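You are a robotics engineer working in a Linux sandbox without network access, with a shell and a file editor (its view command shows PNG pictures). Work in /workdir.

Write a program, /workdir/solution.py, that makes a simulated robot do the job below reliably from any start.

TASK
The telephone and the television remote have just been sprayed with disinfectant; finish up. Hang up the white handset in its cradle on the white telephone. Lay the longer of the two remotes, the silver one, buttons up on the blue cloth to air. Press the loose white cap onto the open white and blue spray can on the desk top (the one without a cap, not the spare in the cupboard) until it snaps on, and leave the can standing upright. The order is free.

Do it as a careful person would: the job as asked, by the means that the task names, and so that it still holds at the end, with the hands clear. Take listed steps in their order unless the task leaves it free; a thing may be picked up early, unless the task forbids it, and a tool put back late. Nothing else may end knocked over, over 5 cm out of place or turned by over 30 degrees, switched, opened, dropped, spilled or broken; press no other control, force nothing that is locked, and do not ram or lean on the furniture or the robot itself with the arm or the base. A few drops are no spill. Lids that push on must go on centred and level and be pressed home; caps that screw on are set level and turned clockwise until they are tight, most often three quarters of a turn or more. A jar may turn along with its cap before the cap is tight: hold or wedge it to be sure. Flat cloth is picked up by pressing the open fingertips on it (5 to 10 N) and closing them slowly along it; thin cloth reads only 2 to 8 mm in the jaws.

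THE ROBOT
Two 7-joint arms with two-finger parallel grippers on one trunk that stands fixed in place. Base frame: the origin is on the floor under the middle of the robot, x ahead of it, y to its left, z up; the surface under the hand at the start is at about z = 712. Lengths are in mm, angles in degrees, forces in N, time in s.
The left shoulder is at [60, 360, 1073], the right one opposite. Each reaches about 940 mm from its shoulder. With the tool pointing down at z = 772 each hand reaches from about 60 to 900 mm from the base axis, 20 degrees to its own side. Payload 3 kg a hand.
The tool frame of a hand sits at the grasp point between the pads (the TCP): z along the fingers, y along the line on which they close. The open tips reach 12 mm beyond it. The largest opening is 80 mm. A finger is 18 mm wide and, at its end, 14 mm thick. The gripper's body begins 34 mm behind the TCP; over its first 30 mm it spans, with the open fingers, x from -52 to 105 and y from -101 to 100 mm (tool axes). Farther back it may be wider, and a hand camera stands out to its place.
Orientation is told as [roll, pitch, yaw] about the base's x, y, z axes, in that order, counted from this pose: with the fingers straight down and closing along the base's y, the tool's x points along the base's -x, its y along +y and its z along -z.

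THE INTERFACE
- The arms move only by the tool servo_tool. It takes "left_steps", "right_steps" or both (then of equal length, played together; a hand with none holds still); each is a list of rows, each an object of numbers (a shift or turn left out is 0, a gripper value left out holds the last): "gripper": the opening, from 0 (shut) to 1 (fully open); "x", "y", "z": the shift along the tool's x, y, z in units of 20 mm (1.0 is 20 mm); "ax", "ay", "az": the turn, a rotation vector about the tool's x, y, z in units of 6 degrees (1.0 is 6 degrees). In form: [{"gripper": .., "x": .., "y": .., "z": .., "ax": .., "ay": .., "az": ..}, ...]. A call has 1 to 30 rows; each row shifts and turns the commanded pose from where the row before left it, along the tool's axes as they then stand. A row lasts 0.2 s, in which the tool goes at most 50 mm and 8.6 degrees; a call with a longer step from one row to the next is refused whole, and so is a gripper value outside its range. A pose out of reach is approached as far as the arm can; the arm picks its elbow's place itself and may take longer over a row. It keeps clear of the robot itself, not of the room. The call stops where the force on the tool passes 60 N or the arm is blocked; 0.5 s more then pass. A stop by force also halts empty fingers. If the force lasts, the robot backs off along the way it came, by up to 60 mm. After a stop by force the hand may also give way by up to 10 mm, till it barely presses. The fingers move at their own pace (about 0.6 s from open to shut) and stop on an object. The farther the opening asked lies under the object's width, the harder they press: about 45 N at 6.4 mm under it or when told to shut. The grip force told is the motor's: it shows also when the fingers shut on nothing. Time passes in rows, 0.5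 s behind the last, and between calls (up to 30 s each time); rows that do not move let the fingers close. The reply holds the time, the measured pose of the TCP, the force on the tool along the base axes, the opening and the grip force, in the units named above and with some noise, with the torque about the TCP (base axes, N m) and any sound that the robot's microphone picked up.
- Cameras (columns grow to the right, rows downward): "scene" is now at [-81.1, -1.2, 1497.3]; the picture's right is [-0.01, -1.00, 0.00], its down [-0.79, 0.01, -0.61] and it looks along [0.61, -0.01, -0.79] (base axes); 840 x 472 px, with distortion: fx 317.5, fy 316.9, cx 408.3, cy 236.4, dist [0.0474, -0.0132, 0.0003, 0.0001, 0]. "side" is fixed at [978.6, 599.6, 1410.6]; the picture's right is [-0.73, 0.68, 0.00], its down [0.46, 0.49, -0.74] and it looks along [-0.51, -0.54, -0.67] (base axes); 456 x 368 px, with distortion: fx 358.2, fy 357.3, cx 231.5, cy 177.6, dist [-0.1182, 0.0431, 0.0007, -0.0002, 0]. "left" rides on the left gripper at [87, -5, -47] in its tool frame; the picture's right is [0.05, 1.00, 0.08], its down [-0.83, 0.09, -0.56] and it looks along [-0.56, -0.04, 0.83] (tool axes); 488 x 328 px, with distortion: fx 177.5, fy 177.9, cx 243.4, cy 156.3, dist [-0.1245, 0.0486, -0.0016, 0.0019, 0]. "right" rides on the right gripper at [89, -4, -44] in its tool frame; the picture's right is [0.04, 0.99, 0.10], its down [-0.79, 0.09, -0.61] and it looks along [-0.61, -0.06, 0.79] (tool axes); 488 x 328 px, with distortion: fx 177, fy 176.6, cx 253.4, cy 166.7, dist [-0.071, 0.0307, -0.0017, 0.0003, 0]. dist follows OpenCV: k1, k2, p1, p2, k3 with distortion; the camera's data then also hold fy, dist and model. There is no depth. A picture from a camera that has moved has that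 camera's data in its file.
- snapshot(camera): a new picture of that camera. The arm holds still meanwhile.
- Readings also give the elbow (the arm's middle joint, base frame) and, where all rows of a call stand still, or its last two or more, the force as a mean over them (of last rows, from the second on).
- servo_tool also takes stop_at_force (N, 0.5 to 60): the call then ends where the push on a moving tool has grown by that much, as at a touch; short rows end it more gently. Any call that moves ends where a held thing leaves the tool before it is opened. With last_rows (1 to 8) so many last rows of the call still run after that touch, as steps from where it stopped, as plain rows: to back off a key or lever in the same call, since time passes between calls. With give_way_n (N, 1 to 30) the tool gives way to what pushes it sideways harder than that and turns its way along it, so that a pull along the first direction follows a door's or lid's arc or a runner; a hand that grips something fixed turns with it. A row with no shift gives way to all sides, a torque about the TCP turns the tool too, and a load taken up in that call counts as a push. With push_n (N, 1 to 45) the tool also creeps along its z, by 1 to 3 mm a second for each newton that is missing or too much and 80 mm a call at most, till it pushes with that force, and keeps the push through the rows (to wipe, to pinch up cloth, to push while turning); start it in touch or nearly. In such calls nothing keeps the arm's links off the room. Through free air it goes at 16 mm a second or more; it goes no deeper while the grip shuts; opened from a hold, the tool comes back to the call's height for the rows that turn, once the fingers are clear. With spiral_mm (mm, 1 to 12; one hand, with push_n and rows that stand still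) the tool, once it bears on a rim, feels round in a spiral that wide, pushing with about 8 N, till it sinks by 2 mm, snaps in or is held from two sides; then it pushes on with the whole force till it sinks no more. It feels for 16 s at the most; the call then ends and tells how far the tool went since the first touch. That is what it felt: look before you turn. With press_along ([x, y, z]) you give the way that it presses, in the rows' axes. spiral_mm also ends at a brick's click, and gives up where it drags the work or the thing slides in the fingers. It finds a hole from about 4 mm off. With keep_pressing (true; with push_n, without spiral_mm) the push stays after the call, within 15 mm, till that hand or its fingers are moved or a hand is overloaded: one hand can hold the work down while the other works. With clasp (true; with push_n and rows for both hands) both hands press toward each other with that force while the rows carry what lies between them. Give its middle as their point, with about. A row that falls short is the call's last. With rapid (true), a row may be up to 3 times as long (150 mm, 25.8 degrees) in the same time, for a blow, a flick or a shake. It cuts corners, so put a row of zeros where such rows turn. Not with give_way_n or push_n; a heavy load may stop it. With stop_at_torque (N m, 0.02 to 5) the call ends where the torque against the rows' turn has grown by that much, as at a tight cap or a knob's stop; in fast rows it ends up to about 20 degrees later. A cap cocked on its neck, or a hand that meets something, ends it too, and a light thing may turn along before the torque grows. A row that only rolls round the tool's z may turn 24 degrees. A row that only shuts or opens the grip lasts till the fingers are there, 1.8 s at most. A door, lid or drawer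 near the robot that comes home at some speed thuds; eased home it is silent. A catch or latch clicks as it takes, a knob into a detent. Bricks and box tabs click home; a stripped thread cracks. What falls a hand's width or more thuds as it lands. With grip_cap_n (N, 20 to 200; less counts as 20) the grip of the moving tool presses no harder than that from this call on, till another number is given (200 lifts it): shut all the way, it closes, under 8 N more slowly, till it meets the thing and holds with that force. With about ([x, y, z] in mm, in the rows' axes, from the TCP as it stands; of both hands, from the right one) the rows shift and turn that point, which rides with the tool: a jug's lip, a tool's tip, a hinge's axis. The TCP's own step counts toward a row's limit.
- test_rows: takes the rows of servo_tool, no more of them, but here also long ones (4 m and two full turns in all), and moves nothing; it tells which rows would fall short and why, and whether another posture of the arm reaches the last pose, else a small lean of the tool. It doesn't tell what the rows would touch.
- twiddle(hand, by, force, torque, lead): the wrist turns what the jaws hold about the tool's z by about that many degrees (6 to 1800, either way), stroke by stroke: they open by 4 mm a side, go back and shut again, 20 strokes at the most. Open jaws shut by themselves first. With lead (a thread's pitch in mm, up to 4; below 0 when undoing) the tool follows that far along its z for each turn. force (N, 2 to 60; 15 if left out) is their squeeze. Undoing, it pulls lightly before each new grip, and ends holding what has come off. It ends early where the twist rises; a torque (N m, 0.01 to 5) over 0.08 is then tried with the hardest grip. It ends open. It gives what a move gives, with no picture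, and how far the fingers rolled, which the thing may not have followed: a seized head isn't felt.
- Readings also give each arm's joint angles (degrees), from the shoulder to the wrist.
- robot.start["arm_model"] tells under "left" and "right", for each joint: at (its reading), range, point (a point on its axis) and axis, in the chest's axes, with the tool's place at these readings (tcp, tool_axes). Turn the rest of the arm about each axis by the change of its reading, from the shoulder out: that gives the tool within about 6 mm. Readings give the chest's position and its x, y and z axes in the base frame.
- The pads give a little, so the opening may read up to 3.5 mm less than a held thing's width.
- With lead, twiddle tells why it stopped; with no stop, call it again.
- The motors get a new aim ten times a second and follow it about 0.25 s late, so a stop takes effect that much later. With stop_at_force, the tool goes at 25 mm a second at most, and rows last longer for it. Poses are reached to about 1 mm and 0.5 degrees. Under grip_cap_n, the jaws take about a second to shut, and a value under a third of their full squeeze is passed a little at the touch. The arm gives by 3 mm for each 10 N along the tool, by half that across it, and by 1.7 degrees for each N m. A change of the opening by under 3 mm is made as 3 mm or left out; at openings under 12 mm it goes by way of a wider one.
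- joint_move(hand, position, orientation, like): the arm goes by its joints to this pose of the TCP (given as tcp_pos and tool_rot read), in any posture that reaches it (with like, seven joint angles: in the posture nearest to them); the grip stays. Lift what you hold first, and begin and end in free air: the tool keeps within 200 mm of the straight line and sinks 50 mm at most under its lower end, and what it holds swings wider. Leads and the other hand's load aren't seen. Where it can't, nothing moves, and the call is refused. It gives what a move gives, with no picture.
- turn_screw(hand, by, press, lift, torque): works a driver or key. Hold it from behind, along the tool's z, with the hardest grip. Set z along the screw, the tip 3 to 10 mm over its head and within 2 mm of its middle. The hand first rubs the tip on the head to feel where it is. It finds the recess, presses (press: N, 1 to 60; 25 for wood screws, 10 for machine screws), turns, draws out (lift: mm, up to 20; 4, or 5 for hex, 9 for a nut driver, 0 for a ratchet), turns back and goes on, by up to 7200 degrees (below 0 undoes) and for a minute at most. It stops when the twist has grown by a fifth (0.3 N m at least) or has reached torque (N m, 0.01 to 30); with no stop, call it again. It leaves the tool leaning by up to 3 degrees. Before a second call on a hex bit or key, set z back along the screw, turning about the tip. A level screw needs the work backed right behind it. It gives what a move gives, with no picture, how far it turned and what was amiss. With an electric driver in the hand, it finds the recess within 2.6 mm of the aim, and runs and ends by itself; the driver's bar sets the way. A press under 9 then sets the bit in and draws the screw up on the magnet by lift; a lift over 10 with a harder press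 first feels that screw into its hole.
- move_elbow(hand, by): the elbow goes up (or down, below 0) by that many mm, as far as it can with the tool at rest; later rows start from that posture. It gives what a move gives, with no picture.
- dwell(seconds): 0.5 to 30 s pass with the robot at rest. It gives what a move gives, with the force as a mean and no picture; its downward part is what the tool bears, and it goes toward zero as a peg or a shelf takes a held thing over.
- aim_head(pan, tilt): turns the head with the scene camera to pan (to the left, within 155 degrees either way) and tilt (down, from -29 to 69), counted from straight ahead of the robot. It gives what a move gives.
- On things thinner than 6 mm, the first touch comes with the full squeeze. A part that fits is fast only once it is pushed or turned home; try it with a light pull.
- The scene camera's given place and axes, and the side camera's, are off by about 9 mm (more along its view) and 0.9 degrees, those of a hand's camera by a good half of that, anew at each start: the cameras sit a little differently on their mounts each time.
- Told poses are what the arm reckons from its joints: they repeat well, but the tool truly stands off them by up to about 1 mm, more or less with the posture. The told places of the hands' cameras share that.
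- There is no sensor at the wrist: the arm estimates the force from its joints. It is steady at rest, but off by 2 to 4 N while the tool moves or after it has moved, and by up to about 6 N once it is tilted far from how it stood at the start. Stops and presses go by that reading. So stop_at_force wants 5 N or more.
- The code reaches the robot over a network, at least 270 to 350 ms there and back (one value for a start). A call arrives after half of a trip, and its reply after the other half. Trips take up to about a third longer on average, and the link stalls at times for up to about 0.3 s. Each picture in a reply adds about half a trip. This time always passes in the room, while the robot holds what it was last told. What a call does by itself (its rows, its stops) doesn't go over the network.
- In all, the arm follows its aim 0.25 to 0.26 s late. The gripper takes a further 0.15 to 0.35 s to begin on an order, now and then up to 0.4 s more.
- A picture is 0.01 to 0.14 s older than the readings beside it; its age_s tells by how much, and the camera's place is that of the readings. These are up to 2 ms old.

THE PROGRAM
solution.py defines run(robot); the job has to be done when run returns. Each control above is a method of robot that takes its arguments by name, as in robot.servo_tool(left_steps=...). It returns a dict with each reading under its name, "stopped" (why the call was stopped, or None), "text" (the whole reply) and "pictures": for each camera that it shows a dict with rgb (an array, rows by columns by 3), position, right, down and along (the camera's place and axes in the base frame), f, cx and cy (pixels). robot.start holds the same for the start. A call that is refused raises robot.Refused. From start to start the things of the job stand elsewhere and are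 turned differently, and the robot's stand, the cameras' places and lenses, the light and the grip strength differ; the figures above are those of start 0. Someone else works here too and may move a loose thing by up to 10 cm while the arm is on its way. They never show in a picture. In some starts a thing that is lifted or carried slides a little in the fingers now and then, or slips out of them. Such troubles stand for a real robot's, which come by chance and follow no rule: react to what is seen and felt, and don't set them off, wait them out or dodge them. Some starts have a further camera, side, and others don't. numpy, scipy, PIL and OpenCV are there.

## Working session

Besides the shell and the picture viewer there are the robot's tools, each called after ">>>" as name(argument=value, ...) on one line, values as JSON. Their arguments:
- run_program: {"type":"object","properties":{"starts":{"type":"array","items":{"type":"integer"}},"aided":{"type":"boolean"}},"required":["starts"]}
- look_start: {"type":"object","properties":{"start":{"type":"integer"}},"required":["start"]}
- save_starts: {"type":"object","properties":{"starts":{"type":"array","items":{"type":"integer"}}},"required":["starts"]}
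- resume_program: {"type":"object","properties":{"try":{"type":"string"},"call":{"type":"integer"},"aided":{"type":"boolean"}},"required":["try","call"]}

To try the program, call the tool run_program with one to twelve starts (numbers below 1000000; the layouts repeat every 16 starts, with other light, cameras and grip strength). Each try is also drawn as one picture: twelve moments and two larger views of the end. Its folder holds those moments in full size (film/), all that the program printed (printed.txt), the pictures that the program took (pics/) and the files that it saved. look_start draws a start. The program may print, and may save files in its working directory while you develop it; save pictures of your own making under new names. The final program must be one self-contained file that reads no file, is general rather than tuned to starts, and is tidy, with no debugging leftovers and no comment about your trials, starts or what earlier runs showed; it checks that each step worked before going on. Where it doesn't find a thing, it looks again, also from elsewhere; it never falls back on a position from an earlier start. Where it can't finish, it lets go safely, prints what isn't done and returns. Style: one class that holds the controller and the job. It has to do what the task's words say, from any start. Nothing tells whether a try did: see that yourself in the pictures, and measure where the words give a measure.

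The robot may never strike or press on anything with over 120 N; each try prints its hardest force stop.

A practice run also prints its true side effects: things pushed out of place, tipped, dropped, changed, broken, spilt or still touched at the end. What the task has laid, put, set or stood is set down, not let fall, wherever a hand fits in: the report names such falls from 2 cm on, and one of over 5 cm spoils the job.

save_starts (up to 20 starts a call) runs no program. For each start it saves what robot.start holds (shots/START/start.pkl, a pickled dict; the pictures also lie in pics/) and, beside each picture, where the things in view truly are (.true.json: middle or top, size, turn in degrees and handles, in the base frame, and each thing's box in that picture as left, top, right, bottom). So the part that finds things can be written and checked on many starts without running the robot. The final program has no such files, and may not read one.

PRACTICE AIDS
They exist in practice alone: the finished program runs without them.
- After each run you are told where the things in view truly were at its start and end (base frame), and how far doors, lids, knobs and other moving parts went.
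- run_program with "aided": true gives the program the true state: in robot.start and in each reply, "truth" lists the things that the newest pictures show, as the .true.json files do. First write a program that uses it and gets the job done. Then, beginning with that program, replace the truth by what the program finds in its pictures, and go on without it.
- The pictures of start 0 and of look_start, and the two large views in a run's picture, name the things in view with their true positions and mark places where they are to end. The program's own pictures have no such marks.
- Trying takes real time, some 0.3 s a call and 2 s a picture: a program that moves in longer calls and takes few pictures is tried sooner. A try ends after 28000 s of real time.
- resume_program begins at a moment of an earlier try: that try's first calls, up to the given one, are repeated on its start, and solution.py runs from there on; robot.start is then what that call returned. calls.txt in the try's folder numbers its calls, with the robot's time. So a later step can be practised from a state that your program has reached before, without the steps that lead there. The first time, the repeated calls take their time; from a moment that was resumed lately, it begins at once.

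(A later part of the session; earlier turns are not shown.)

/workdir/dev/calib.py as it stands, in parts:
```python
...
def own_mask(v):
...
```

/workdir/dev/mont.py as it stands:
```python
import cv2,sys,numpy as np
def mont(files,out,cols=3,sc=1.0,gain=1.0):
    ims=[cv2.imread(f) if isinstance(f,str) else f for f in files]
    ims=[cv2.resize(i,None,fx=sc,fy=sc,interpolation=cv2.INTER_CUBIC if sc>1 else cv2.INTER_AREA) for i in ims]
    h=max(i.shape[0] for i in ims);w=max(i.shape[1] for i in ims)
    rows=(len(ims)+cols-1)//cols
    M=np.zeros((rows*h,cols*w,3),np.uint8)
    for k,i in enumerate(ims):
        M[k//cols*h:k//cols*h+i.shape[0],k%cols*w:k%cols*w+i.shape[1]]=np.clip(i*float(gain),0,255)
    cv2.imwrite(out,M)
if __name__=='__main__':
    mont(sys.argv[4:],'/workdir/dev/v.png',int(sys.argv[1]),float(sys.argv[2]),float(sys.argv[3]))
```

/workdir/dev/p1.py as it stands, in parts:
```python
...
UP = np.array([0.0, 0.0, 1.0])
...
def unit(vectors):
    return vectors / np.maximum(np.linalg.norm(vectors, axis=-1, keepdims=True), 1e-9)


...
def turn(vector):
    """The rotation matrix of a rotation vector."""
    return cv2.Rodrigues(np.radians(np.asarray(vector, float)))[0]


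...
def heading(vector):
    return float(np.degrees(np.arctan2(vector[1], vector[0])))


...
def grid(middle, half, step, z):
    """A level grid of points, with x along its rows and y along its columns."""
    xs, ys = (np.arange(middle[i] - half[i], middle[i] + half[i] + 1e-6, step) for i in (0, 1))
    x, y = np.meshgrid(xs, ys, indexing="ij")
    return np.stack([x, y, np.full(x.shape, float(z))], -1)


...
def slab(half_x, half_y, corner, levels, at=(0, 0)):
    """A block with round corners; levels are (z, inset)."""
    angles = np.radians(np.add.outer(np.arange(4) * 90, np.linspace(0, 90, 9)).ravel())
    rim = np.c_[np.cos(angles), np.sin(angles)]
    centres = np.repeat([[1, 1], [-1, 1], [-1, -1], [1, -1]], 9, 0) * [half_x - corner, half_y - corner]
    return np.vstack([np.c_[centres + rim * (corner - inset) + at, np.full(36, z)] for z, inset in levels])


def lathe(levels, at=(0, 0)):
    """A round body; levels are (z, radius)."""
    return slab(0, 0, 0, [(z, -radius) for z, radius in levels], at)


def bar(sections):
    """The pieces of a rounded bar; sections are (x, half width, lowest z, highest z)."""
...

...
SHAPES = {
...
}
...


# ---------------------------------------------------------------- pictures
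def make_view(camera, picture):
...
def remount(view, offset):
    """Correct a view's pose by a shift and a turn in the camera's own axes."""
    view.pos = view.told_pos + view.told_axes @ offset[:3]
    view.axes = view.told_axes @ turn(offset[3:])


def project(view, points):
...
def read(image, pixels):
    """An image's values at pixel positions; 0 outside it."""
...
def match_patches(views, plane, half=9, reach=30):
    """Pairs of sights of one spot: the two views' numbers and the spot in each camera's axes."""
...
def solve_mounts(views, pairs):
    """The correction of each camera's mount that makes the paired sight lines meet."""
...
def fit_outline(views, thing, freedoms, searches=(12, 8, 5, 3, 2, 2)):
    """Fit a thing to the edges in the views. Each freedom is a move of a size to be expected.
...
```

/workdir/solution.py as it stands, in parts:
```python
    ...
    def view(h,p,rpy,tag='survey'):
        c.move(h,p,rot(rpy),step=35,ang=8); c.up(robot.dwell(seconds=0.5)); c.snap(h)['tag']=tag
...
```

View /workdir/dev/v.png

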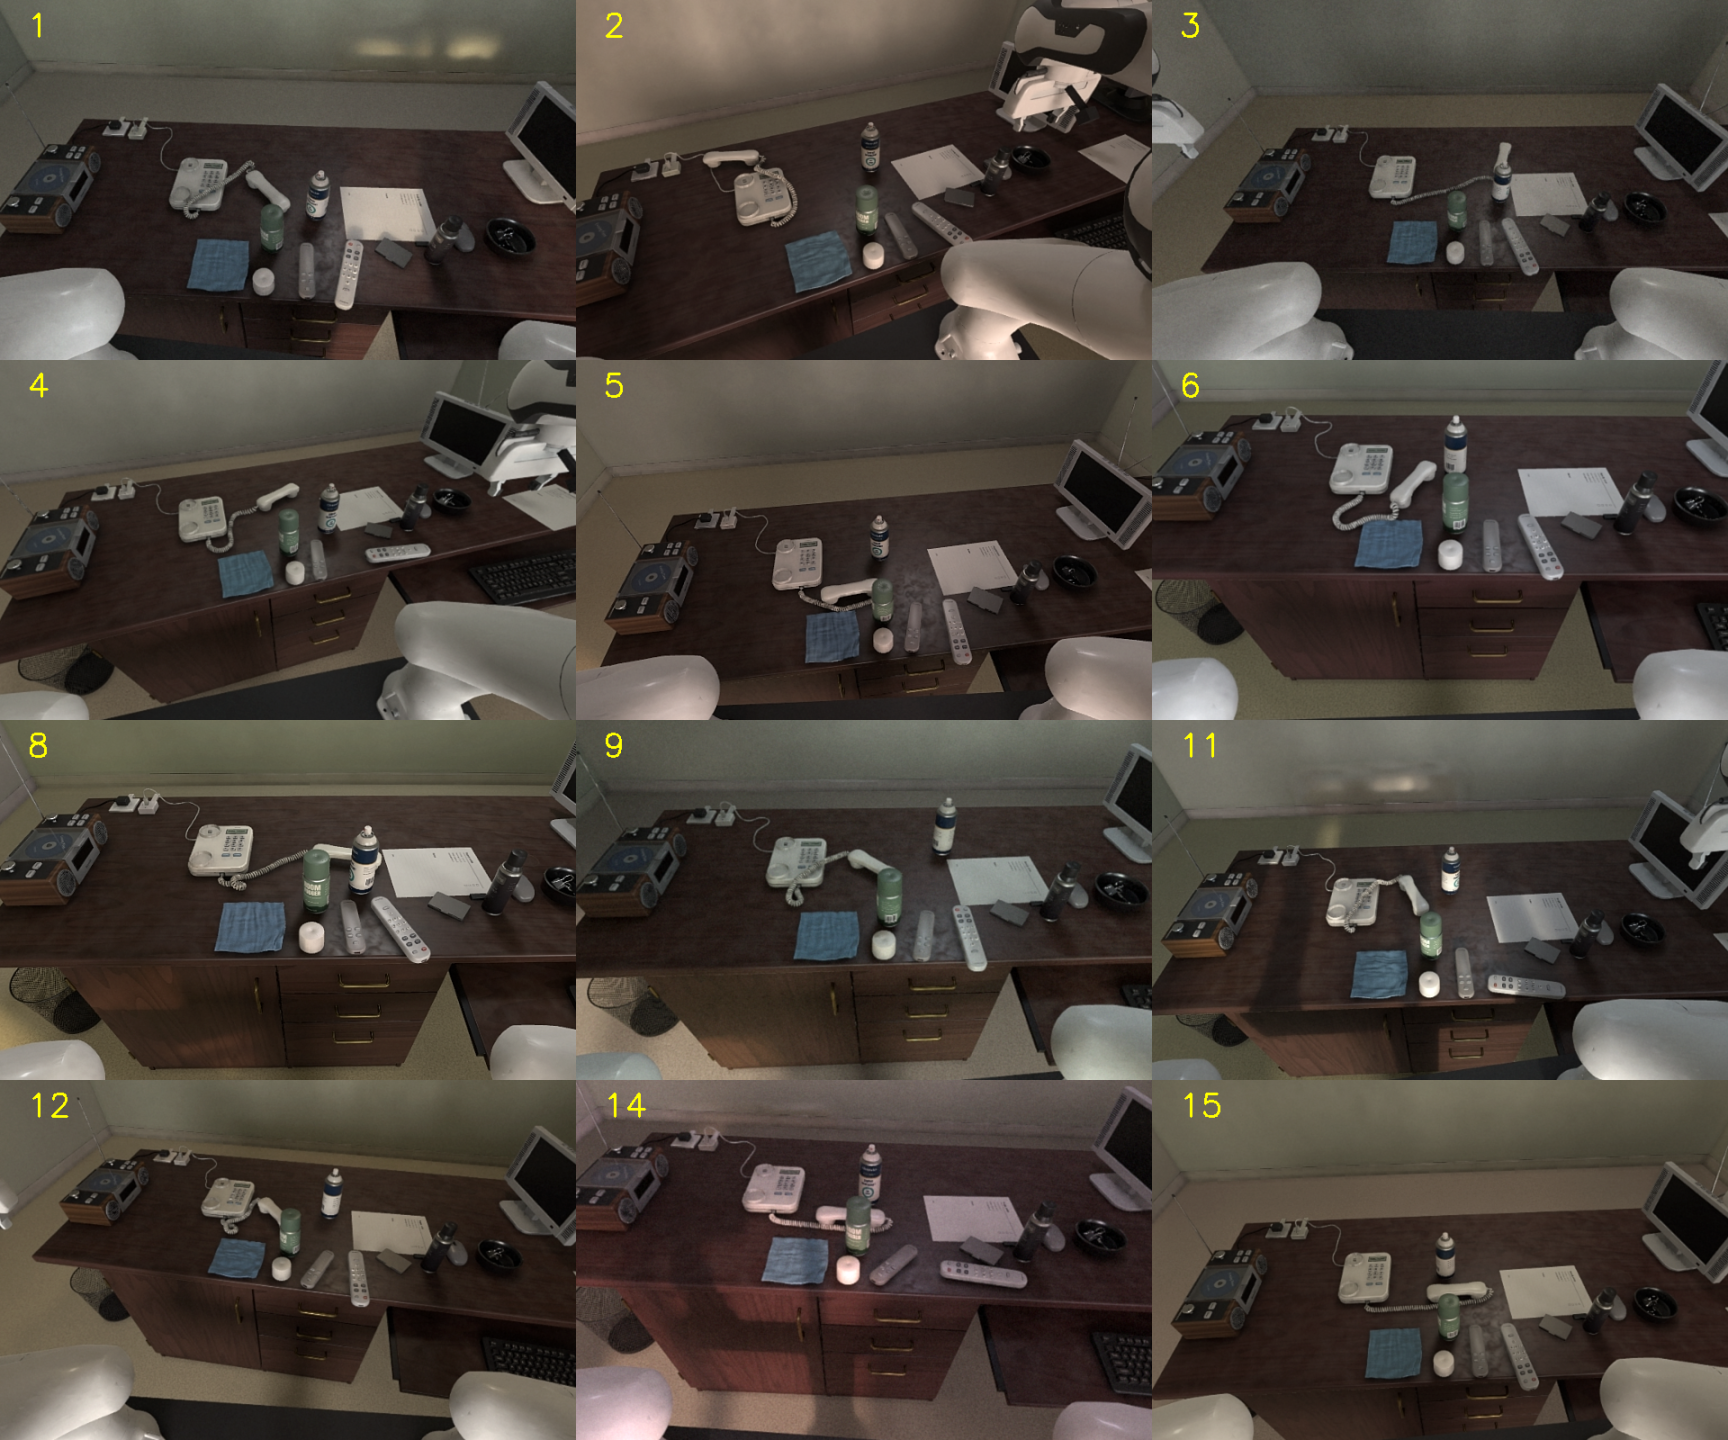

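```bash
cd /workdir/dev && python3 - <<'E'
s=open('p1.py').read()
s=s.replace('#SHAPES\n','''HALF_HANDSET = [(0, 19.6, 21.6, 43), (30, 19.5, 21, 43), (45, 21.7, 20.7, 43), (60, 24.6, 18, 43),
                (75, 25.9, 14, 42), (86, 23.4, 14.4, 39.5), (92, 19, 17.7, 35.5), (95.3, 11, 22, 27.6)]
CRADLE = np.array([0.6, 44.0, 32.0])
CAP_SEAT = np.array([0.0, 0.0, 139.0])
SHAPES = {
    "handset": bar([(-x, *rest) for x, *rest in HALF_HANDSET[:0:-1]] + HALF_HANDSET)
    + [lathe([(0, 21.5), (5, 24), (22, 25.8)], (x, 0)) for x in (-66.6, 66.6)],
    "phone": [slab(102.2, 79, 26, [(5.4, 1), (27.5, 0), (32, 2.3)])]
    + [lathe([(32, 30), (40, 30)], CRADLE[:2] + (x, 0)) for x in (-68, 68)],
    "remote": [slab(101.2, 23, 18, [(2, 3), (8, 0), (18, 0), (22, 1.3)])],
    "cap": [lathe([(0, 27.8), (40, 27.1), (43, 26.4)])],
    "can": [lathe([(0, 31), (132, 31), (139, 29)]), lathe([(139, 24), (146, 23.3), (153, 15), (159, 16)]),
            lathe([(159, 8.5), (176, 7.6)])],
}
DARK_BANDS = {"can": [(-1, 14), (92, 135)]}

''')
open('p1.py','w').write(s)
E
cat > data.py <<'E'
import pickle,numpy as np,cv2,glob
import calib
np.set_printoptions(suppress=True,precision=2,linewidth=200)
NAMES=dict(cap='white spray cap',can='disinfectant spray can',handset='telephone handset',phone='telephone cradle',remote='television remote',cloth='blue screen cloth')
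def load(P,d,mount=True):
    m=pickle.load(open(d+'/mount.pkl','rb'));out=[]
    for p in pickle.load(open(d+'/log.pkl','rb')):
        v=P.make_view(p['cam'],p)
        if mount: P.remount(v,m[p['cam']])
        o=calib.make_view(p);calib.remount(o,m[p['cam']]);v.clear=(calib.own_mask(o)>0).astype(np.float32);v.raw=p;out.append(v)
    return out
SETS=[1,2,3,4,5,6,8,9,11,12,14,15]
E
cat > t1.py <<'E'
import p1,time
from p1 import *
from data import *
from mont import mont
for s in SETS:
    d=f'/workdir/runs/008_start{s}'
    V=[v for v in load(p1,d,False) if v.raw['tag']=='survey'];T=V[-1].raw['truth'];cl=T['blue screen cloth']['centre'];desk=T['telephone handset']['foot_top_z'][0]
    t=time.time()
    pairs=match_patches(V,grid((cl[0]+200,cl[1]-130),(400,600),1.5,desk+15))
    m=solve_mounts(V,pairs);m2=pickle.load(open(d+'/mount.pkl','rb'))
    for v in V: remount(v,m[v.camera])
    i,j=pairs[:,:2].astype(int).T;P=np.array([v.pos for v in V]);R=np.array([v.axes for v in V])
    a=np.einsum('nij,nj->ni',R[i],pairs[:,2:5]);b=np.einsum('nij,nj->ni',R[j],pairs[:,5:])
    a/=a[:,2:];b/=b[:,2:]
    g=(P[i]-a*P[i,2:])-(P[j]-b*P[j,2:]);z=-(g*(a-b)).sum(1)/((a-b)**2).sum(1)
    h=np.histogram(z-desk,np.arange(-6.5,30,1))[0]
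    print(s,len(pairs),round(time.time()-t,1),m['left']-m2['left'],m['scene']-m2['scene']);print('   ',h)
E
python3 t1.py
```

```text
1 1227 0.9 [ 0.33  0.54  0.41  0.09 -0.04  0.01] [ 0.12  0.91  0.14  0.04  0.   -0.  ]
    [ 1  4  1  7 20 64 71 30 16 14 25 10 18 15 30 21 25 25 18 30 25 23 24 27 25 26 46 44 18 14 16  6 14 32 31 17]
2 968 0.8 [ 0.25 -0.07  0.16 -0.04 -0.04  0.01] [ 0.82 -0.91 -0.16 -0.05 -0.02  0.02]
    [ 2  2  4  3  7  6  7 23 26 15 11 14 19 17  9 24 30 39 46 36 31 30 16  8 10 13 10 12  9  7  8 11 19 12 19 11]
3 796 0.7 [-0.45 -0.2   0.25 -0.07  0.09  0.04] [ 0.43 -0.11  0.39  0.   -0.01 -0.01]
    [ 1  1  3  8 16 33 17 11 12 18 11  9 14 17 29 18 25 26 14  7  7  8 20 10 10 15 13  6 10  6  6  6  6  6  9 11]
4 851 0.8 [-0.18  0.33 -0.49 -0.05  0.    0.06] [-1.54 -3.41 -0.06 -0.12  0.09  0.01]
    [ 2  0  0  3  3  3 12 23 25 11 17  9  9 10 17 12 22 26 33 37 33 24 17 12  7  4  8  7 16  7  6 15  9 17 10  7]
5 1251 0.8 [ 0.14  0.43 -0.35  0.02 -0.02  0.04] [ 1.29  0.36 -0.83  0.04 -0.06 -0.  ]
    [ 1  1  0  3 13 50 60 35 25 21  8 13 22 39 47 34 31 30 21 22 16 22 24 12 13 15 20 26 15  8 11 14 20 14 20 15]
6 1044 0.8 [ 0.38  0.36  0.38  0.04 -0.04  0.01] [ 0.42  0.16  1.05  0.02 -0.01  0.02]
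    [ 5 10  7 10 14 27 44 16 11 22 16 22 29 24 41 46 61 39 43 39 14 22 18 19 25 17 13 12 16 21 20 12  8 11  5  4]
8 966 0.8 [ 0.13  0.02  0.03 -0.   -0.02  0.02] [ 1.04 -2.81 -0.2  -0.15 -0.07  0.06]
    [ 3  0  6  8 12 26 34 24 11 12  9 10 15  9 21 46 62 58 32 29 19 12 26 15 19 24 26 12 13 10 12 17  8 10 11 10]
9 1272 0.9 [ 0.3   0.44  0.26  0.05 -0.03 -0.  ] [ 2.06 -2.37  0.3  -0.12 -0.1  -0.01]
    [ 2  7 14 14 15 31 35 17 12 23 19 27 18 29 61 73 45 28 27 13  7 20 14 12 15 13 22 25 33 27 26 20 14 16 11  8]
11 1396 0.9 [ 0.07  0.44  0.25  0.05 -0.01  0.03] [-0.61 -1.77  0.43 -0.09  0.04 -0.05]
    [  3   4   5   4  32  41  49  23  16  30  20  19  51 106  98  65  41  39  20  15  17  16  38  39  29  20  23  28  17   9  12  13  12  12  16  20]
12 1376 0.8 [ 0.17  0.9   0.04  0.11 -0.03 -0.02] [ 0.24 -1.2   0.18 -0.04 -0.01 -0.01]
    [ 1  2  2  4  9  5 16 26 31 11 11 13 16 20 26 37 71 86 59 47 47 50 38 41 33 32 38 32 28 27 27 36 18 11  5 17]
14 1089 0.8 [ 0.1   0.43  0.66  0.04 -0.01  0.03] [-0.69  1.66  0.71  0.07  0.05 -0.  ]
    [ 0  0  4  3  4 11 46 44 27 11 10 11 12 15 29 23 45 73 43 39 35 31 22 14 19 31 18 16 16 26 19 12 16 11  8  6]
15 1154 0.8 [ 0.37  0.11  0.27  0.01 -0.04 -0.01] [ 0.34 -1.39  0.05 -0.07 -0.   -0.  ]
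    [ 1  3  0  1  6 12 15 41 69 23 20  7 13 10 17 37 22 20 39 26 18 14 19 18 19  9 15 13 10 16  7 12  6 14 15  7]
```

```bash
cd /workdir/dev && cat > p2.py <<'E'


def freedoms(shift=0.0, rise=0.0, tilt=0.0, yaw=0.0, growth=0.0):
    moves = np.diag([shift, shift, rise, tilt, tilt, yaw, growth])
    return moves[moves.any(1)]


# ---------------------------------------------------------------- finding things

def colours(view, points):
    """Log colours of points in a view; NaN where it has no clear sight of them from above."""
    pixels = project(view, points)
    seen = (read(view.clear, pixels) > 0.99) & (unit(view.pos - points)[..., 2] > 0.3)
    return np.where(seen[..., None], np.log(read(view.rgb, pixels) + 12), np.nan)


def middle_of(stack):
    """The median along the first axis, leaving out NaN."""
    ordered = np.sort(stack, 0)
    count = np.isfinite(ordered).sum(0, keepdims=True)
    return sum(np.take_along_axis(ordered, k // 2, 0)[0] for k in (np.maximum(count - 1, 0), count)) / 2


def blue_patch(image, plane):
    """The points of the largest blue patch in a map of log colours, if it could be the cloth."""
    blueness = image[..., 2] - image[..., 0]
    light = np.nan_to_num(image.mean(2))
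    if not light.any():
        return None
    white = np.median(blueness[light >= np.percentile(light[light > 0], 96)])
    mask = cv2.morphologyEx((blueness - white > 0.22).astype(np.uint8), cv2.MORPH_OPEN, np.ones((4, 4), np.uint8))
    count, labels, stats, _ = cv2.connectedComponentsWithStats(cv2.dilate(mask, np.ones((5, 5), np.uint8)))
    if count < 2:
        return None
    weights = np.bincount(labels[mask > 0], (blueness - white)[mask > 0], count)
    points = plane[(labels == weights.argmax()) & (mask > 0)]
    area = len(points) * (plane[1, 0, 0] - plane[0, 0, 0]) ** 2
    return points if 0.4 < area / CLOTH_SIDE ** 2 < 2.5 else None


def footprint(kind, level, scale, yaw, step):
    """A template that answers to a thing's light section at this level, on a dark ground."""
    half = int(scale * np.linalg.norm(np.vstack(SHAPES[kind])[:, :2], axis=1).max() / step) + 5
    inside = np.zeros((2 * half + 1,) * 2, np.float32)
    for part in SHAPES[kind]:
        if part[:, 2].min() <= level <= part[:, 2].max():
            corners = (part @ turn(UP * yaw).T)[:, 1::-1] * scale / step + half
            cv2.fillConvexPoly(inside, cv2.convexHull(np.round(corners * 16).astype(np.int32)), 1.0, shift=4)
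    disc = cv2.getStructuringElement(cv2.MORPH_ELLIPSE, (7, 7))
    around = cv2.dilate(inside, disc) - inside
    return inside / inside.sum() - around / around.sum()


def candidates(views, kind, middle, half, desk, scale, count=7, step=4.0):
    """The likeliest poses of a thing that stands on the desk."""
    level = LIGHT_LEVEL[kind]
    plane = grid(middle, half, step, desk + level * scale)
    maps = [colours(view, plane).mean(2) for view in views]
    maps = [m - np.nanpercentile(m, 25) for m in maps if np.isfinite(m).any()]
    if not maps:
        return []
    light = np.clip(np.nan_to_num(middle_of(maps), nan=0.4), 0, None).astype(np.float32)
    yaws = np.arange(0, 1 if kind in ROUND else 180, 7.5)
    scores = np.array([cv2.filter2D(light, -1, footprint(kind, level, scale, yaw, step)) for yaw in yaws])
    best = scores.max(0)
    peaks = np.argwhere((best == maximum_filter(best, 13)) & (best > 0.12))
    peaks = sorted(map(tuple, peaks), key=lambda at: -best[at])[:count]
    return [Record(kind=kind, pos=plane[at] - UP * level * scale, scale=scale, score=best[at],
                   axes=turn(UP * yaws[scores[:, at[0], at[1]].argmax()])) for at in peaks]
E
python3 - <<'E'
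s=open('/workdir/dev/p1.py').read()
s=s.replace('DARK_BANDS = {"can": [(-1, 14), (92, 135)]}\n','''ROUND = ("cap", "can")
DARK_BANDS = {"can": [(-1, 14), (92, 135)]}
LIGHT_LEVEL = {"handset": 27, "phone": 22, "remote": 15, "cap": 25, "can": 55}
CLOTH_SIDE = 145.0
''')
open('/workdir/dev/p1.py','w').write(s)
E
cat > mk.sh <<'E'
#!/bin/sh
cd /workdir/dev; cat p[1-9].py > sol.py
E
chmod +x mk.sh; ./mk.sh
cat >> data.py <<'E'
def true_thing(P,T,kind):
    t=T[NAMES[kind]];desk=T['blue screen cloth']['centre'][2]-3;desk=min(T[NAMES[k]]['foot_top_z'][0] for k in('can','handset','cap') if NAMES[k] in T)
    s=(T[NAMES['can']]['foot_top_z'][1]-T[NAMES['can']]['foot_top_z'][0])/159
    c=np.array(t.get('centre',t.get('top')),float);yaw=t.get('yaw',0)+(90 if kind in('handset','phone') else 0);R=P.turn([0,0,yaw]);c[2]=desk
    if kind=='phone': c-=R@[0.6*s,44*s,0]
    if kind=='handset': c+=R@[1.5,0,0]
    return P.Record(kind=kind,pos=c,axes=R,scale=s)
E
cat > t2.py <<'E'
import sol,time
from sol import *
from data import *
from mont import mont
for s in SETS:
    d=f'/workdir/runs/008_start{s}'
    A=load(sol,d);V=[v for v in A if v.raw['tag']=='survey'];T=A[-1].raw['truth'];cl=T['blue screen cloth']['centre']
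    for kind in SHAPES:
        tt=true_thing(sol,T,kind);t=time.time()
        C=candidates(V,kind,(cl[0]+200,cl[1]-130),(420,600),tt.pos[2],1.06);t1=time.time()
        out=[]
        for c in C[:5]:
            f=fit_outline(V,c,freedoms(10,1,0,5*(kind not in ROUND),0.04),(12,7,4,2))
            e=np.linalg.norm((f.pos-tt.pos)[:2])
            out.append(f"{'*' if e<15 else ' '}{c.score:.2f}/{f.support:.2f}"+(f"(e{e:.1f} z{f.pos[2]-tt.pos[2]:.1f} s{f.scale/tt.scale:.3f})" if e<15 else ''))
        print(s,kind.ljust(7),f'{t1-t:.1f} {time.time()-t1:.1f}',*out)
E
python3 t2.py
```

```text
1 handset 0.2 0.4 *0.86/0.95(e1.2 z0.3 s0.997)  0.80/0.30  0.49/0.36  0.47/0.17  0.43/0.12
1 phone   0.1 0.2 *0.80/0.92(e1.3 z0.8 s0.995)  0.68/0.23  0.61/0.30  0.40/0.10  0.35/0.19
1 remote  0.2 0.1 *0.82/0.86(e0.6 z-0.0 s0.999)  0.73/0.32  0.50/0.15  0.47/0.13  0.45/0.14
1 cap     0.1 0.1 *0.71/0.96(e0.6 z0.5 s1.003)  0.71/0.40  0.70/0.44  0.60/0.19  0.58/0.34
1 can     0.1 0.2  0.49/0.13  0.46/0.08  0.44/0.11  0.44/0.09  0.43/0.11
2 handset 0.2 0.4 *0.73/0.93(e2.4 z3.2 s1.006)  0.48/0.19  0.47/0.22  0.45/0.20  0.42/0.09
2 phone   0.1 0.2  0.64/0.26  0.63/0.28  0.58/0.36  0.54/0.05  0.53/0.32
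2 remote  0.2 0.1  0.70/0.29 *0.56/0.74(e0.1 z1.8 s0.996)  0.50/0.23  0.47/0.26  0.46/0.25
2 cap     0.1 0.1 *0.65/0.98(e0.8 z1.2 s1.004)  0.60/0.31  0.52/0.29  0.50/0.32  0.50/0.08
2 can     0.1 0.1  0.60/0.15  0.59/0.25  0.58/0.12  0.47/0.18  0.42/0.15
3 handset 0.2 0.4 *0.79/0.80(e1.3 z-1.1 s0.999)  0.55/0.21  0.52/0.26  0.48/0.15  0.46/0.34
3 phone   0.1 0.2 *0.91/0.95(e1.8 z-0.3 s1.000)  0.60/0.24  0.49/0.20  0.45/0.15  0.43/0.21
3 remote  0.2 0.1  0.69/0.25 *0.69/0.78(e0.4 z-1.2 s1.003)  0.59/0.36  0.49/0.37  0.48/0.18
3 cap     0.1 0.1 *0.68/0.92(e0.7 z-0.9 s1.004)  0.65/0.44  0.57/0.32  0.55/0.23  0.46/0.23
3 can     0.1 0.2  0.59/0.12  0.54/0.04  0.50/0.18  0.44/0.10  0.44/0.08
4 handset 0.2 0.5 *0.60/0.93(e1.4 z-0.7 s0.992)  0.47/0.13  0.46/0.23  0.40/0.22  0.40/0.16
4 phone   0.1 0.2  0.55/0.38  0.54/0.39  0.51/0.21  0.43/0.19  0.42/0.30
4 remote  0.2 0.1 *0.62/0.84(e0.9 z-0.0 s0.991)  0.53/0.19  0.50/0.20  0.45/0.48  0.45/0.28
4 cap     0.1 0.1 *0.62/0.96(e1.3 z0.6 s0.995)  0.57/0.32  0.56/0.33  0.50/0.40  0.46/0.14
4 can     0.1 0.2  0.51/0.35  0.50/0.11  0.48/0.06  0.46/0.22  0.41/0.04
5 handset 0.2 0.4 *0.88/0.92(e0.5 z-0.9 s0.989)  0.60/0.07  0.59/0.23  0.49/0.34  0.44/0.14
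5 phone   0.1 0.2 *0.92/0.97(e0.5 z-0.4 s0.990)  0.62/0.24  0.57/0.33  0.35/0.25  0.35/0.06
5 remote  0.2 0.1  0.79/0.36  0.68/0.25 *0.65/0.66(e1.8 z0.6 s0.976)  0.53/0.15  0.50/0.39
5 cap     0.1 0.1 *0.72/0.93(e0.4 z-0.9 s0.997)  0.69/0.33  0.63/0.29  0.53/0.17  0.47/0.21
5 can     0.1 0.2 *0.50/0.87(e0.5 z-0.6 s0.995)  0.48/0.09  0.47/0.07  0.46/0.06  0.39/0.13
6 handset 0.2 0.4 *0.85/0.90(e0.7 z-0.3 s0.993)  0.48/0.11  0.45/0.15  0.44/0.25  0.43/0.25
6 phone   0.1 0.2  0.63/0.28  0.60/0.43  0.59/0.34  0.58/0.33  0.54/0.04
6 remote  0.2 0.1  0.75/0.21 *0.57/0.76(e1.3 z-0.5 s0.999)  0.48/0.17  0.46/0.35  0.46/0.56
6 cap     0.1 0.1 *0.66/0.93(e0.8 z-0.5 s1.001)  0.63/0.47  0.62/0.33  0.49/0.07  0.44/0.16
6 can     0.1 0.2  0.67/0.21  0.61/0.04  0.53/0.16  0.46/0.12  0.41/0.10
8 handset 0.2 0.4 *0.59/0.73(e0.3 z0.4 s0.994)  0.54/0.26  0.46/0.24  0.45/0.28  0.45/0.26
8 phone   0.1 0.2  0.64/0.19  0.63/0.41  0.59/0.30  0.50/0.04  0.46/0.17
8 remote  0.2 0.1 *0.62/0.82(e1.4 z-0.5 s1.002)  0.53/0.55  0.50/0.36  0.49/0.33  0.48/0.18
8 cap     0.1 0.1 *0.68/0.95(e0.7 z0.2 s1.001)  0.58/0.21  0.52/0.25  0.41/0.09  0.41/0.22
8 can     0.1 0.1  0.77/0.41  0.53/0.10  0.49/0.13  0.47/0.07  0.46/0.10
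9 handset 0.2 0.4 *0.82/0.95(e1.1 z-0.4 s0.998)  0.51/0.26  0.50/0.15  0.47/0.28  0.40/0.10
9 phone   0.1 0.2  0.63/0.22  0.59/0.15  0.57/0.37  0.55/0.15  0.47/0.18
9 remote  0.2 0.1  0.64/0.26 *0.61/0.71(e0.2 z0.7 s1.001)  0.55/0.20  0.49/0.54  0.48/0.34
9 cap     0.1 0.1 *0.67/0.91(e0.2 z-0.2 s1.004)  0.63/0.38  0.61/0.42  0.55/0.39  0.48/0.09
9 can     0.1 0.2 *0.57/0.16(e13.3 z-0.2 s0.952)  0.54/0.06  0.51/0.10  0.50/0.29  0.45/0.04
11 handset 0.2 0.4 *0.98/0.95(e1.0 z-0.5 s0.996)  0.51/0.26  0.50/0.31  0.45/0.15  0.43/0.21
11 phone   0.1 0.2 *0.78/0.84(e0.5 z-0.3 s0.997)  0.59/0.22  0.55/0.34  0.42/0.03  0.37/0.30
11 remote  0.2 0.1  0.90/0.31 *0.73/0.83(e0.7 z-0.2 s0.999)  0.49/0.36  0.49/0.34  0.48/0.63
11 cap     0.1 0.1 *0.91/0.93(e0.2 z-0.7 s1.004)  0.84/0.33  0.71/0.41  0.62/0.23  0.60/0.43
11 can     0.1 0.2 *0.60/0.73(e0.3 z-0.0 s0.995)  0.58/0.13  0.58/0.11  0.51/0.11  0.47/0.54
12 handset 0.2 0.4 *0.81/0.87(e1.0 z0.4 s0.993)  0.47/0.25  0.47/0.19  0.46/0.41  0.42/0.25
12 phone   0.1 0.2  0.65/0.35  0.57/0.37  0.57/0.29  0.54/0.37  0.41/0.24
12 remote  0.1 0.1  0.67/0.25 *0.59/0.77(e1.1 z0.1 s0.998)  0.51/0.60  0.47/0.15  0.47/0.28
12 cap     0.1 0.1  0.78/0.34 *0.70/0.88(e0.7 z0.7 s1.000)  0.59/0.31  0.55/0.14  0.54/0.38
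12 can     0.1 0.1  0.77/0.13  0.66/0.28  0.49/0.19  0.44/0.15  0.44/0.13
14 handset 0.2 0.4 *0.83/0.77(e1.2 z0.6 s0.988)  0.55/0.34  0.48/0.22  0.45/0.25  0.44/0.13
14 phone   0.1 0.2  0.65/0.29  0.64/0.20  0.62/0.38  0.56/0.33  0.50/0.06
14 remote  0.1 0.1  0.81/0.23 *0.71/0.87(e1.9 z0.5 s0.992)  0.53/0.38  0.53/0.33  0.49/0.68
14 cap     0.1 0.1 *0.80/0.86(e0.4 z1.5 s0.991)  0.65/0.38  0.57/0.32  0.51/0.28  0.48/0.25
14 can     0.1 0.1  0.79/0.31  0.63/0.18  0.52/0.20  0.46/0.12  0.39/0.08
15 handset 0.1 0.4 *0.85/0.94(e1.3 z1.7 s0.987)  0.50/0.20  0.47/0.35  0.45/0.26  0.44/0.15
15 phone   0.1 0.2 *0.91/0.96(e0.8 z1.5 s0.990)  0.60/0.30  0.56/0.27  0.44/0.06  0.32/0.08
15 remote  0.1 0.1  0.78/0.35 *0.55/0.67(e0.7 z1.7 s0.984)  0.53/0.26  0.51/0.36  0.46/0.13
15 cap     0.1 0.1 *0.75/1.00(e0.2 z1.4 s0.996)  0.68/0.33  0.52/0.30  0.44/0.12  0.43/0.30
15 can     0.1 0.1 *0.59/0.86(e0.9 z0.0 s0.999)  0.49/0.10  0.48/0.11  0.41/0.09  0.40/0.19
```

```bash
cd /workdir/dev && cat > t3.py <<'E'
import sol,time
from sol import *
from data import *
from mont import mont
ims=[]
for s in (1,6,8,12):
    d=f'/workdir/runs/008_start{s}'
    A=load(sol,d);V=[v for v in A if v.raw['tag']=='survey'];T=A[-1].raw['truth'];cl=T['blue screen cloth']['centre']
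    tt=true_thing(sol,T,'phone');print(tt.pos,tt.scale,[(c.pos,heading(c.axes[:,0])) for c in candidates(V,'phone',(cl[0]+200,cl[1]-130),(420,600),tt.pos[2],1.06)])
    for z in (22,58,120):
        G=grid((cl[0]+200,cl[1]-130),(420,600),2.5,tt.pos[2]+z)
        m=middle_of([colours(v,G) for v in V])
        ims.append(np.clip((np.exp(np.nan_to_num(m))-12)*1.5,0,255).astype(np.uint8)[::-1,::-1,::-1])
mont(ims,'v.png',3)
E
python3 t3.py
```

```text
[649.42 336.89 688.  ] 0.9811320754716981 [(array([648., 336., 688.]), 7.499999999999999), (array([ 616., -272.,  688.]), 7.499999999999999), (array([ 608., -184.,  688.]), 0.0), (array([240., 516., 688.]), 97.5), (array([908., 684., 688.]), 90.0), (array([ 160., -516.,  688.]), 0.0), (array([388., -68., 688.]), 172.5)]
[903.64 230.35 781.  ] 1.1069182389937107 [(array([ 792., -460.,  781.]), 0.0), (array([868., 244., 781.]), 82.5), (array([940., 236., 781.]), 90.0), (array([ 780., -340.,  781.]), 0.0), (array([1208.,  592.,  781.]), 90.0), (array([596., 140., 781.]), 82.5), (array([1208.,  504.,  781.]), 90.0)]
[896.45 240.21 802.  ] 1.1320754716981132 [(array([937., 238., 802.]), 90.0), (array([861., 254., 802.]), 90.0), (array([ 793., -474.,  802.]), 0.0), (array([1193.,  594.,  802.]), 90.0), (array([573., 130., 802.]), 90.0), (array([ 817., -374.,  802.]), 90.0), (array([ 893., -162.,  802.]), 75.0)]
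[939.09 287.54 776.  ] 1.1069182389937107 [(array([ 795., -398.,  776.]), 0.0), (array([ 787., -274.,  776.]), 0.0), (array([899., 286., 776.]), 82.5), (array([983., 302., 776.]), 82.5), (array([623., 214., 776.]), 82.5), (array([1223.,  610.,  776.]), 90.0), (array([1223.,  642.,  776.]), 90.0)]
```

View /workdir/dev/v.png

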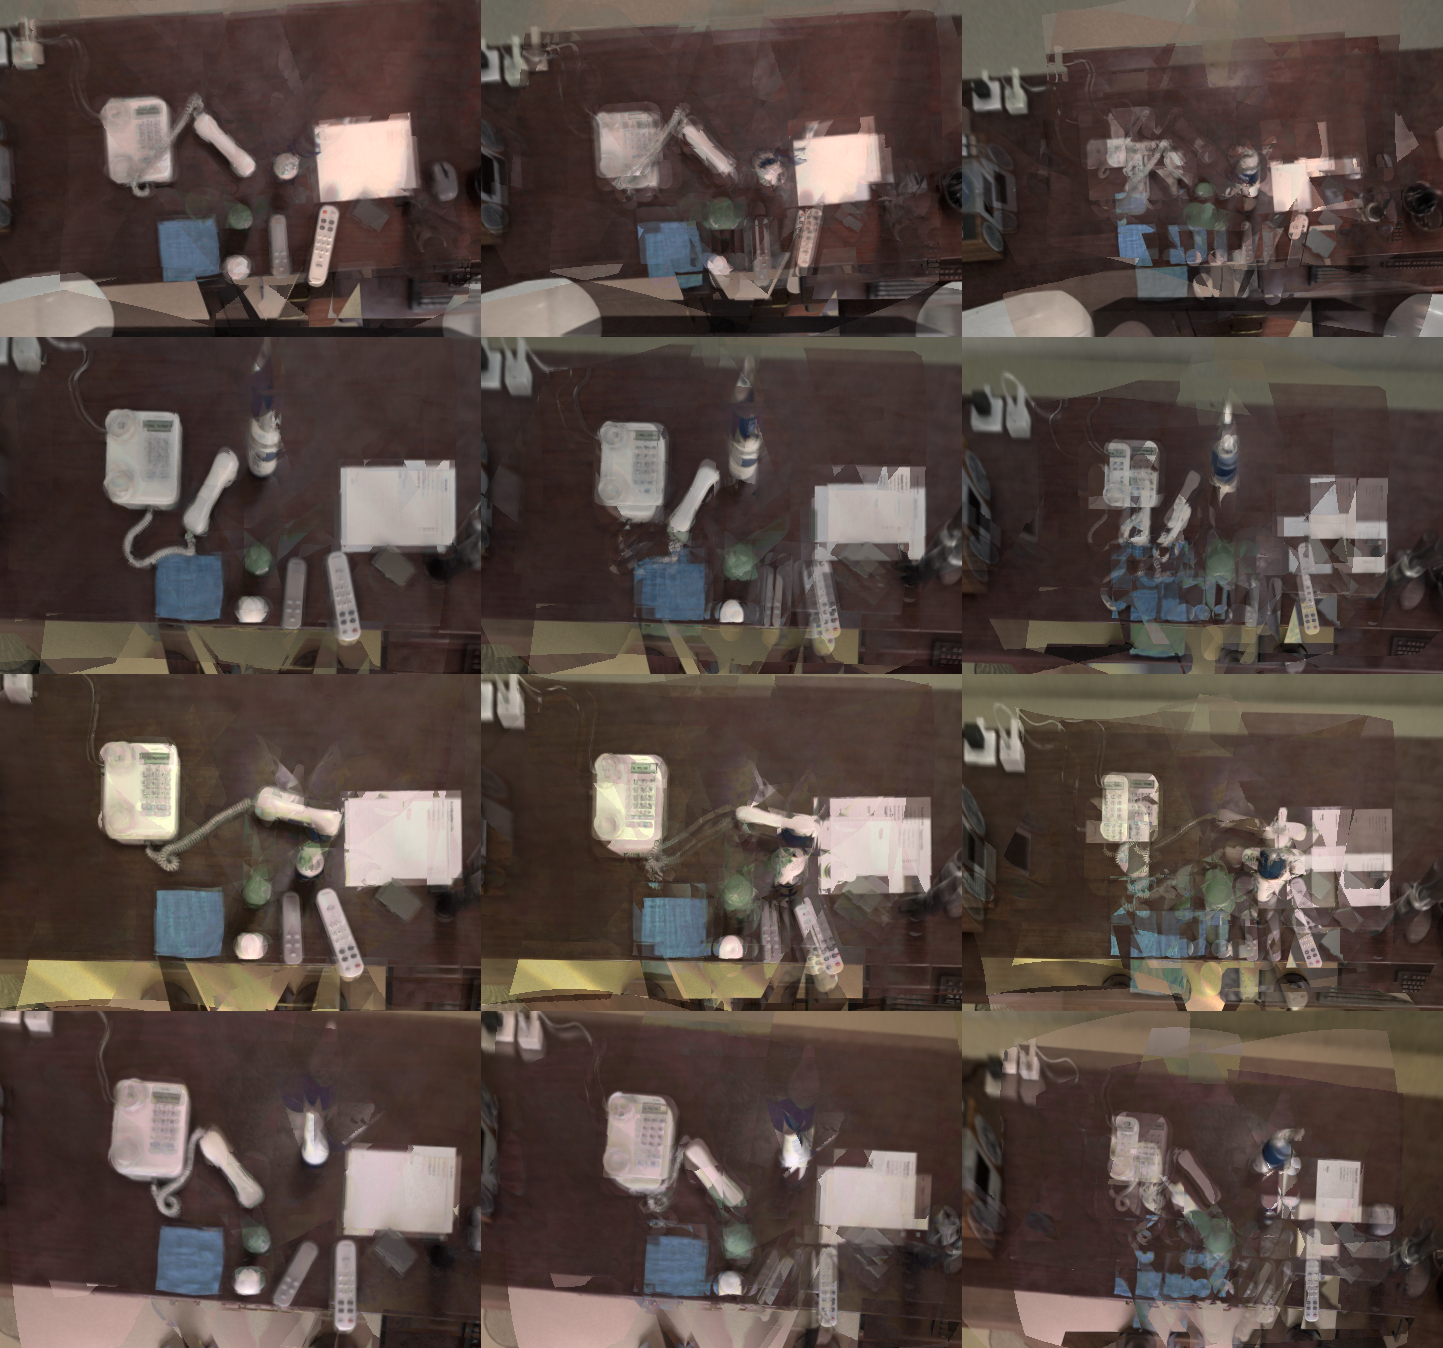

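```bash
cd /workdir/dev && cat > t3.py <<'E'
import sol,time
from sol import *
from data import *
from mont import mont
ims=[]
def mean_of(stack,extra=0):
    stack=np.array(stack);return np.nansum(stack,0)/(np.isfinite(stack).sum(0)+extra+1e-9)
for s in (1,2,4,6,8,12,14,15):
    d=f'/workdir/runs/008_start{s}'
    A=load(sol,d);V=[v for v in A if v.raw['tag']=='survey'];T=A[-1].raw['truth'];cl=T['blue screen cloth']['centre']
    tt=true_thing(sol,T,'can');sc=tt.scale;t=time.time()
    G=grid((cl[0]+200,cl[1]-230),(380,600),5,tt.pos[2])
    O=np.array([colours(v,G) for v in V]);m=middle_of(O)
    off=[np.nanmedian((o-m).reshape(-1,3),0) for o in O]
    m=middle_of([o-f for o,f in zip(O,off)]).astype(np.float32)
    wood=np.nanmedian(m.reshape(-1,3),0)
    ims.append(np.clip((np.exp(np.nan_to_num(m))-12)*1.5,0,255).astype(np.uint8)[::-1,::-1,::-1])
    can=[];occ=[];occ2=[]
    for v,f in zip(V,off):
        c=np.array([colours(v,G+UP*z*sc) for z in(25,50,80,103,120,146,167)])-f-wood
        light=c.mean(3);blue=c[...,2]-c[...,0]
        can.append(np.clip(np.min([light[:3].mean(0),light[5:].mean(0),1.5*blue[3:5].mean(0),light[:3].mean(0)-light[3:5].mean(0)+0.1],0),0,0.5))
        red=c[...,0]-c[...,1]
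        occ.append(np.clip(-red[1:5]/0.15,0,1).min(0))
    a=cv2.GaussianBlur(mean_of(can,1),(0,0),1)*2;b=mean_of(occ,0.5)
    ims.append(cv2.applyColorMap(np.clip(a*255,0,255).astype(np.uint8)[::-1,::-1],cv2.COLORMAP_JET))
    ims.append(cv2.applyColorMap(np.clip(b*255,0,255).astype(np.uint8)[::-1,::-1],cv2.COLORMAP_JET))
    print(s,time.time()-t,wood-wood.mean(),G[np.unravel_index(a.argmax(),a.shape)]-tt.pos,a.max())
mont(ims,'v.png',6,1.25)
E
python3 t3.py
```

```text
1 0.339951753616333 [ 0.19 -0.07 -0.11] [-21. -10.   0.] 0.6738792149020352
2 0.3171424865722656 [ 0.16 -0.04 -0.12] [-7. 24.  0.] 0.5840531140012537
4 0.3137056827545166 [ 0.13 -0.04 -0.1 ] [-27.   8.   0.] 0.5917589510506984
6 0.31583499908447266 [ 0.14 -0.05 -0.09] [-30.   0.   0.] 0.7420314771800883
8 0.3129158020019531 [ 0.16 -0.03 -0.13] [-32.  19.   0.] 0.5619824573181322
12 0.31334948539733887 [ 0.16 -0.06 -0.1 ] [-23.  13.   0.] 0.7395404001478464
14 0.3050687313079834 [ 0.16 -0.06 -0.11] [-33.  -3.   0.] 0.648700523761186
15 0.3080594539642334 [ 0.18 -0.07 -0.11] [-13.  -7.   0.] 0.5231982010683994
```

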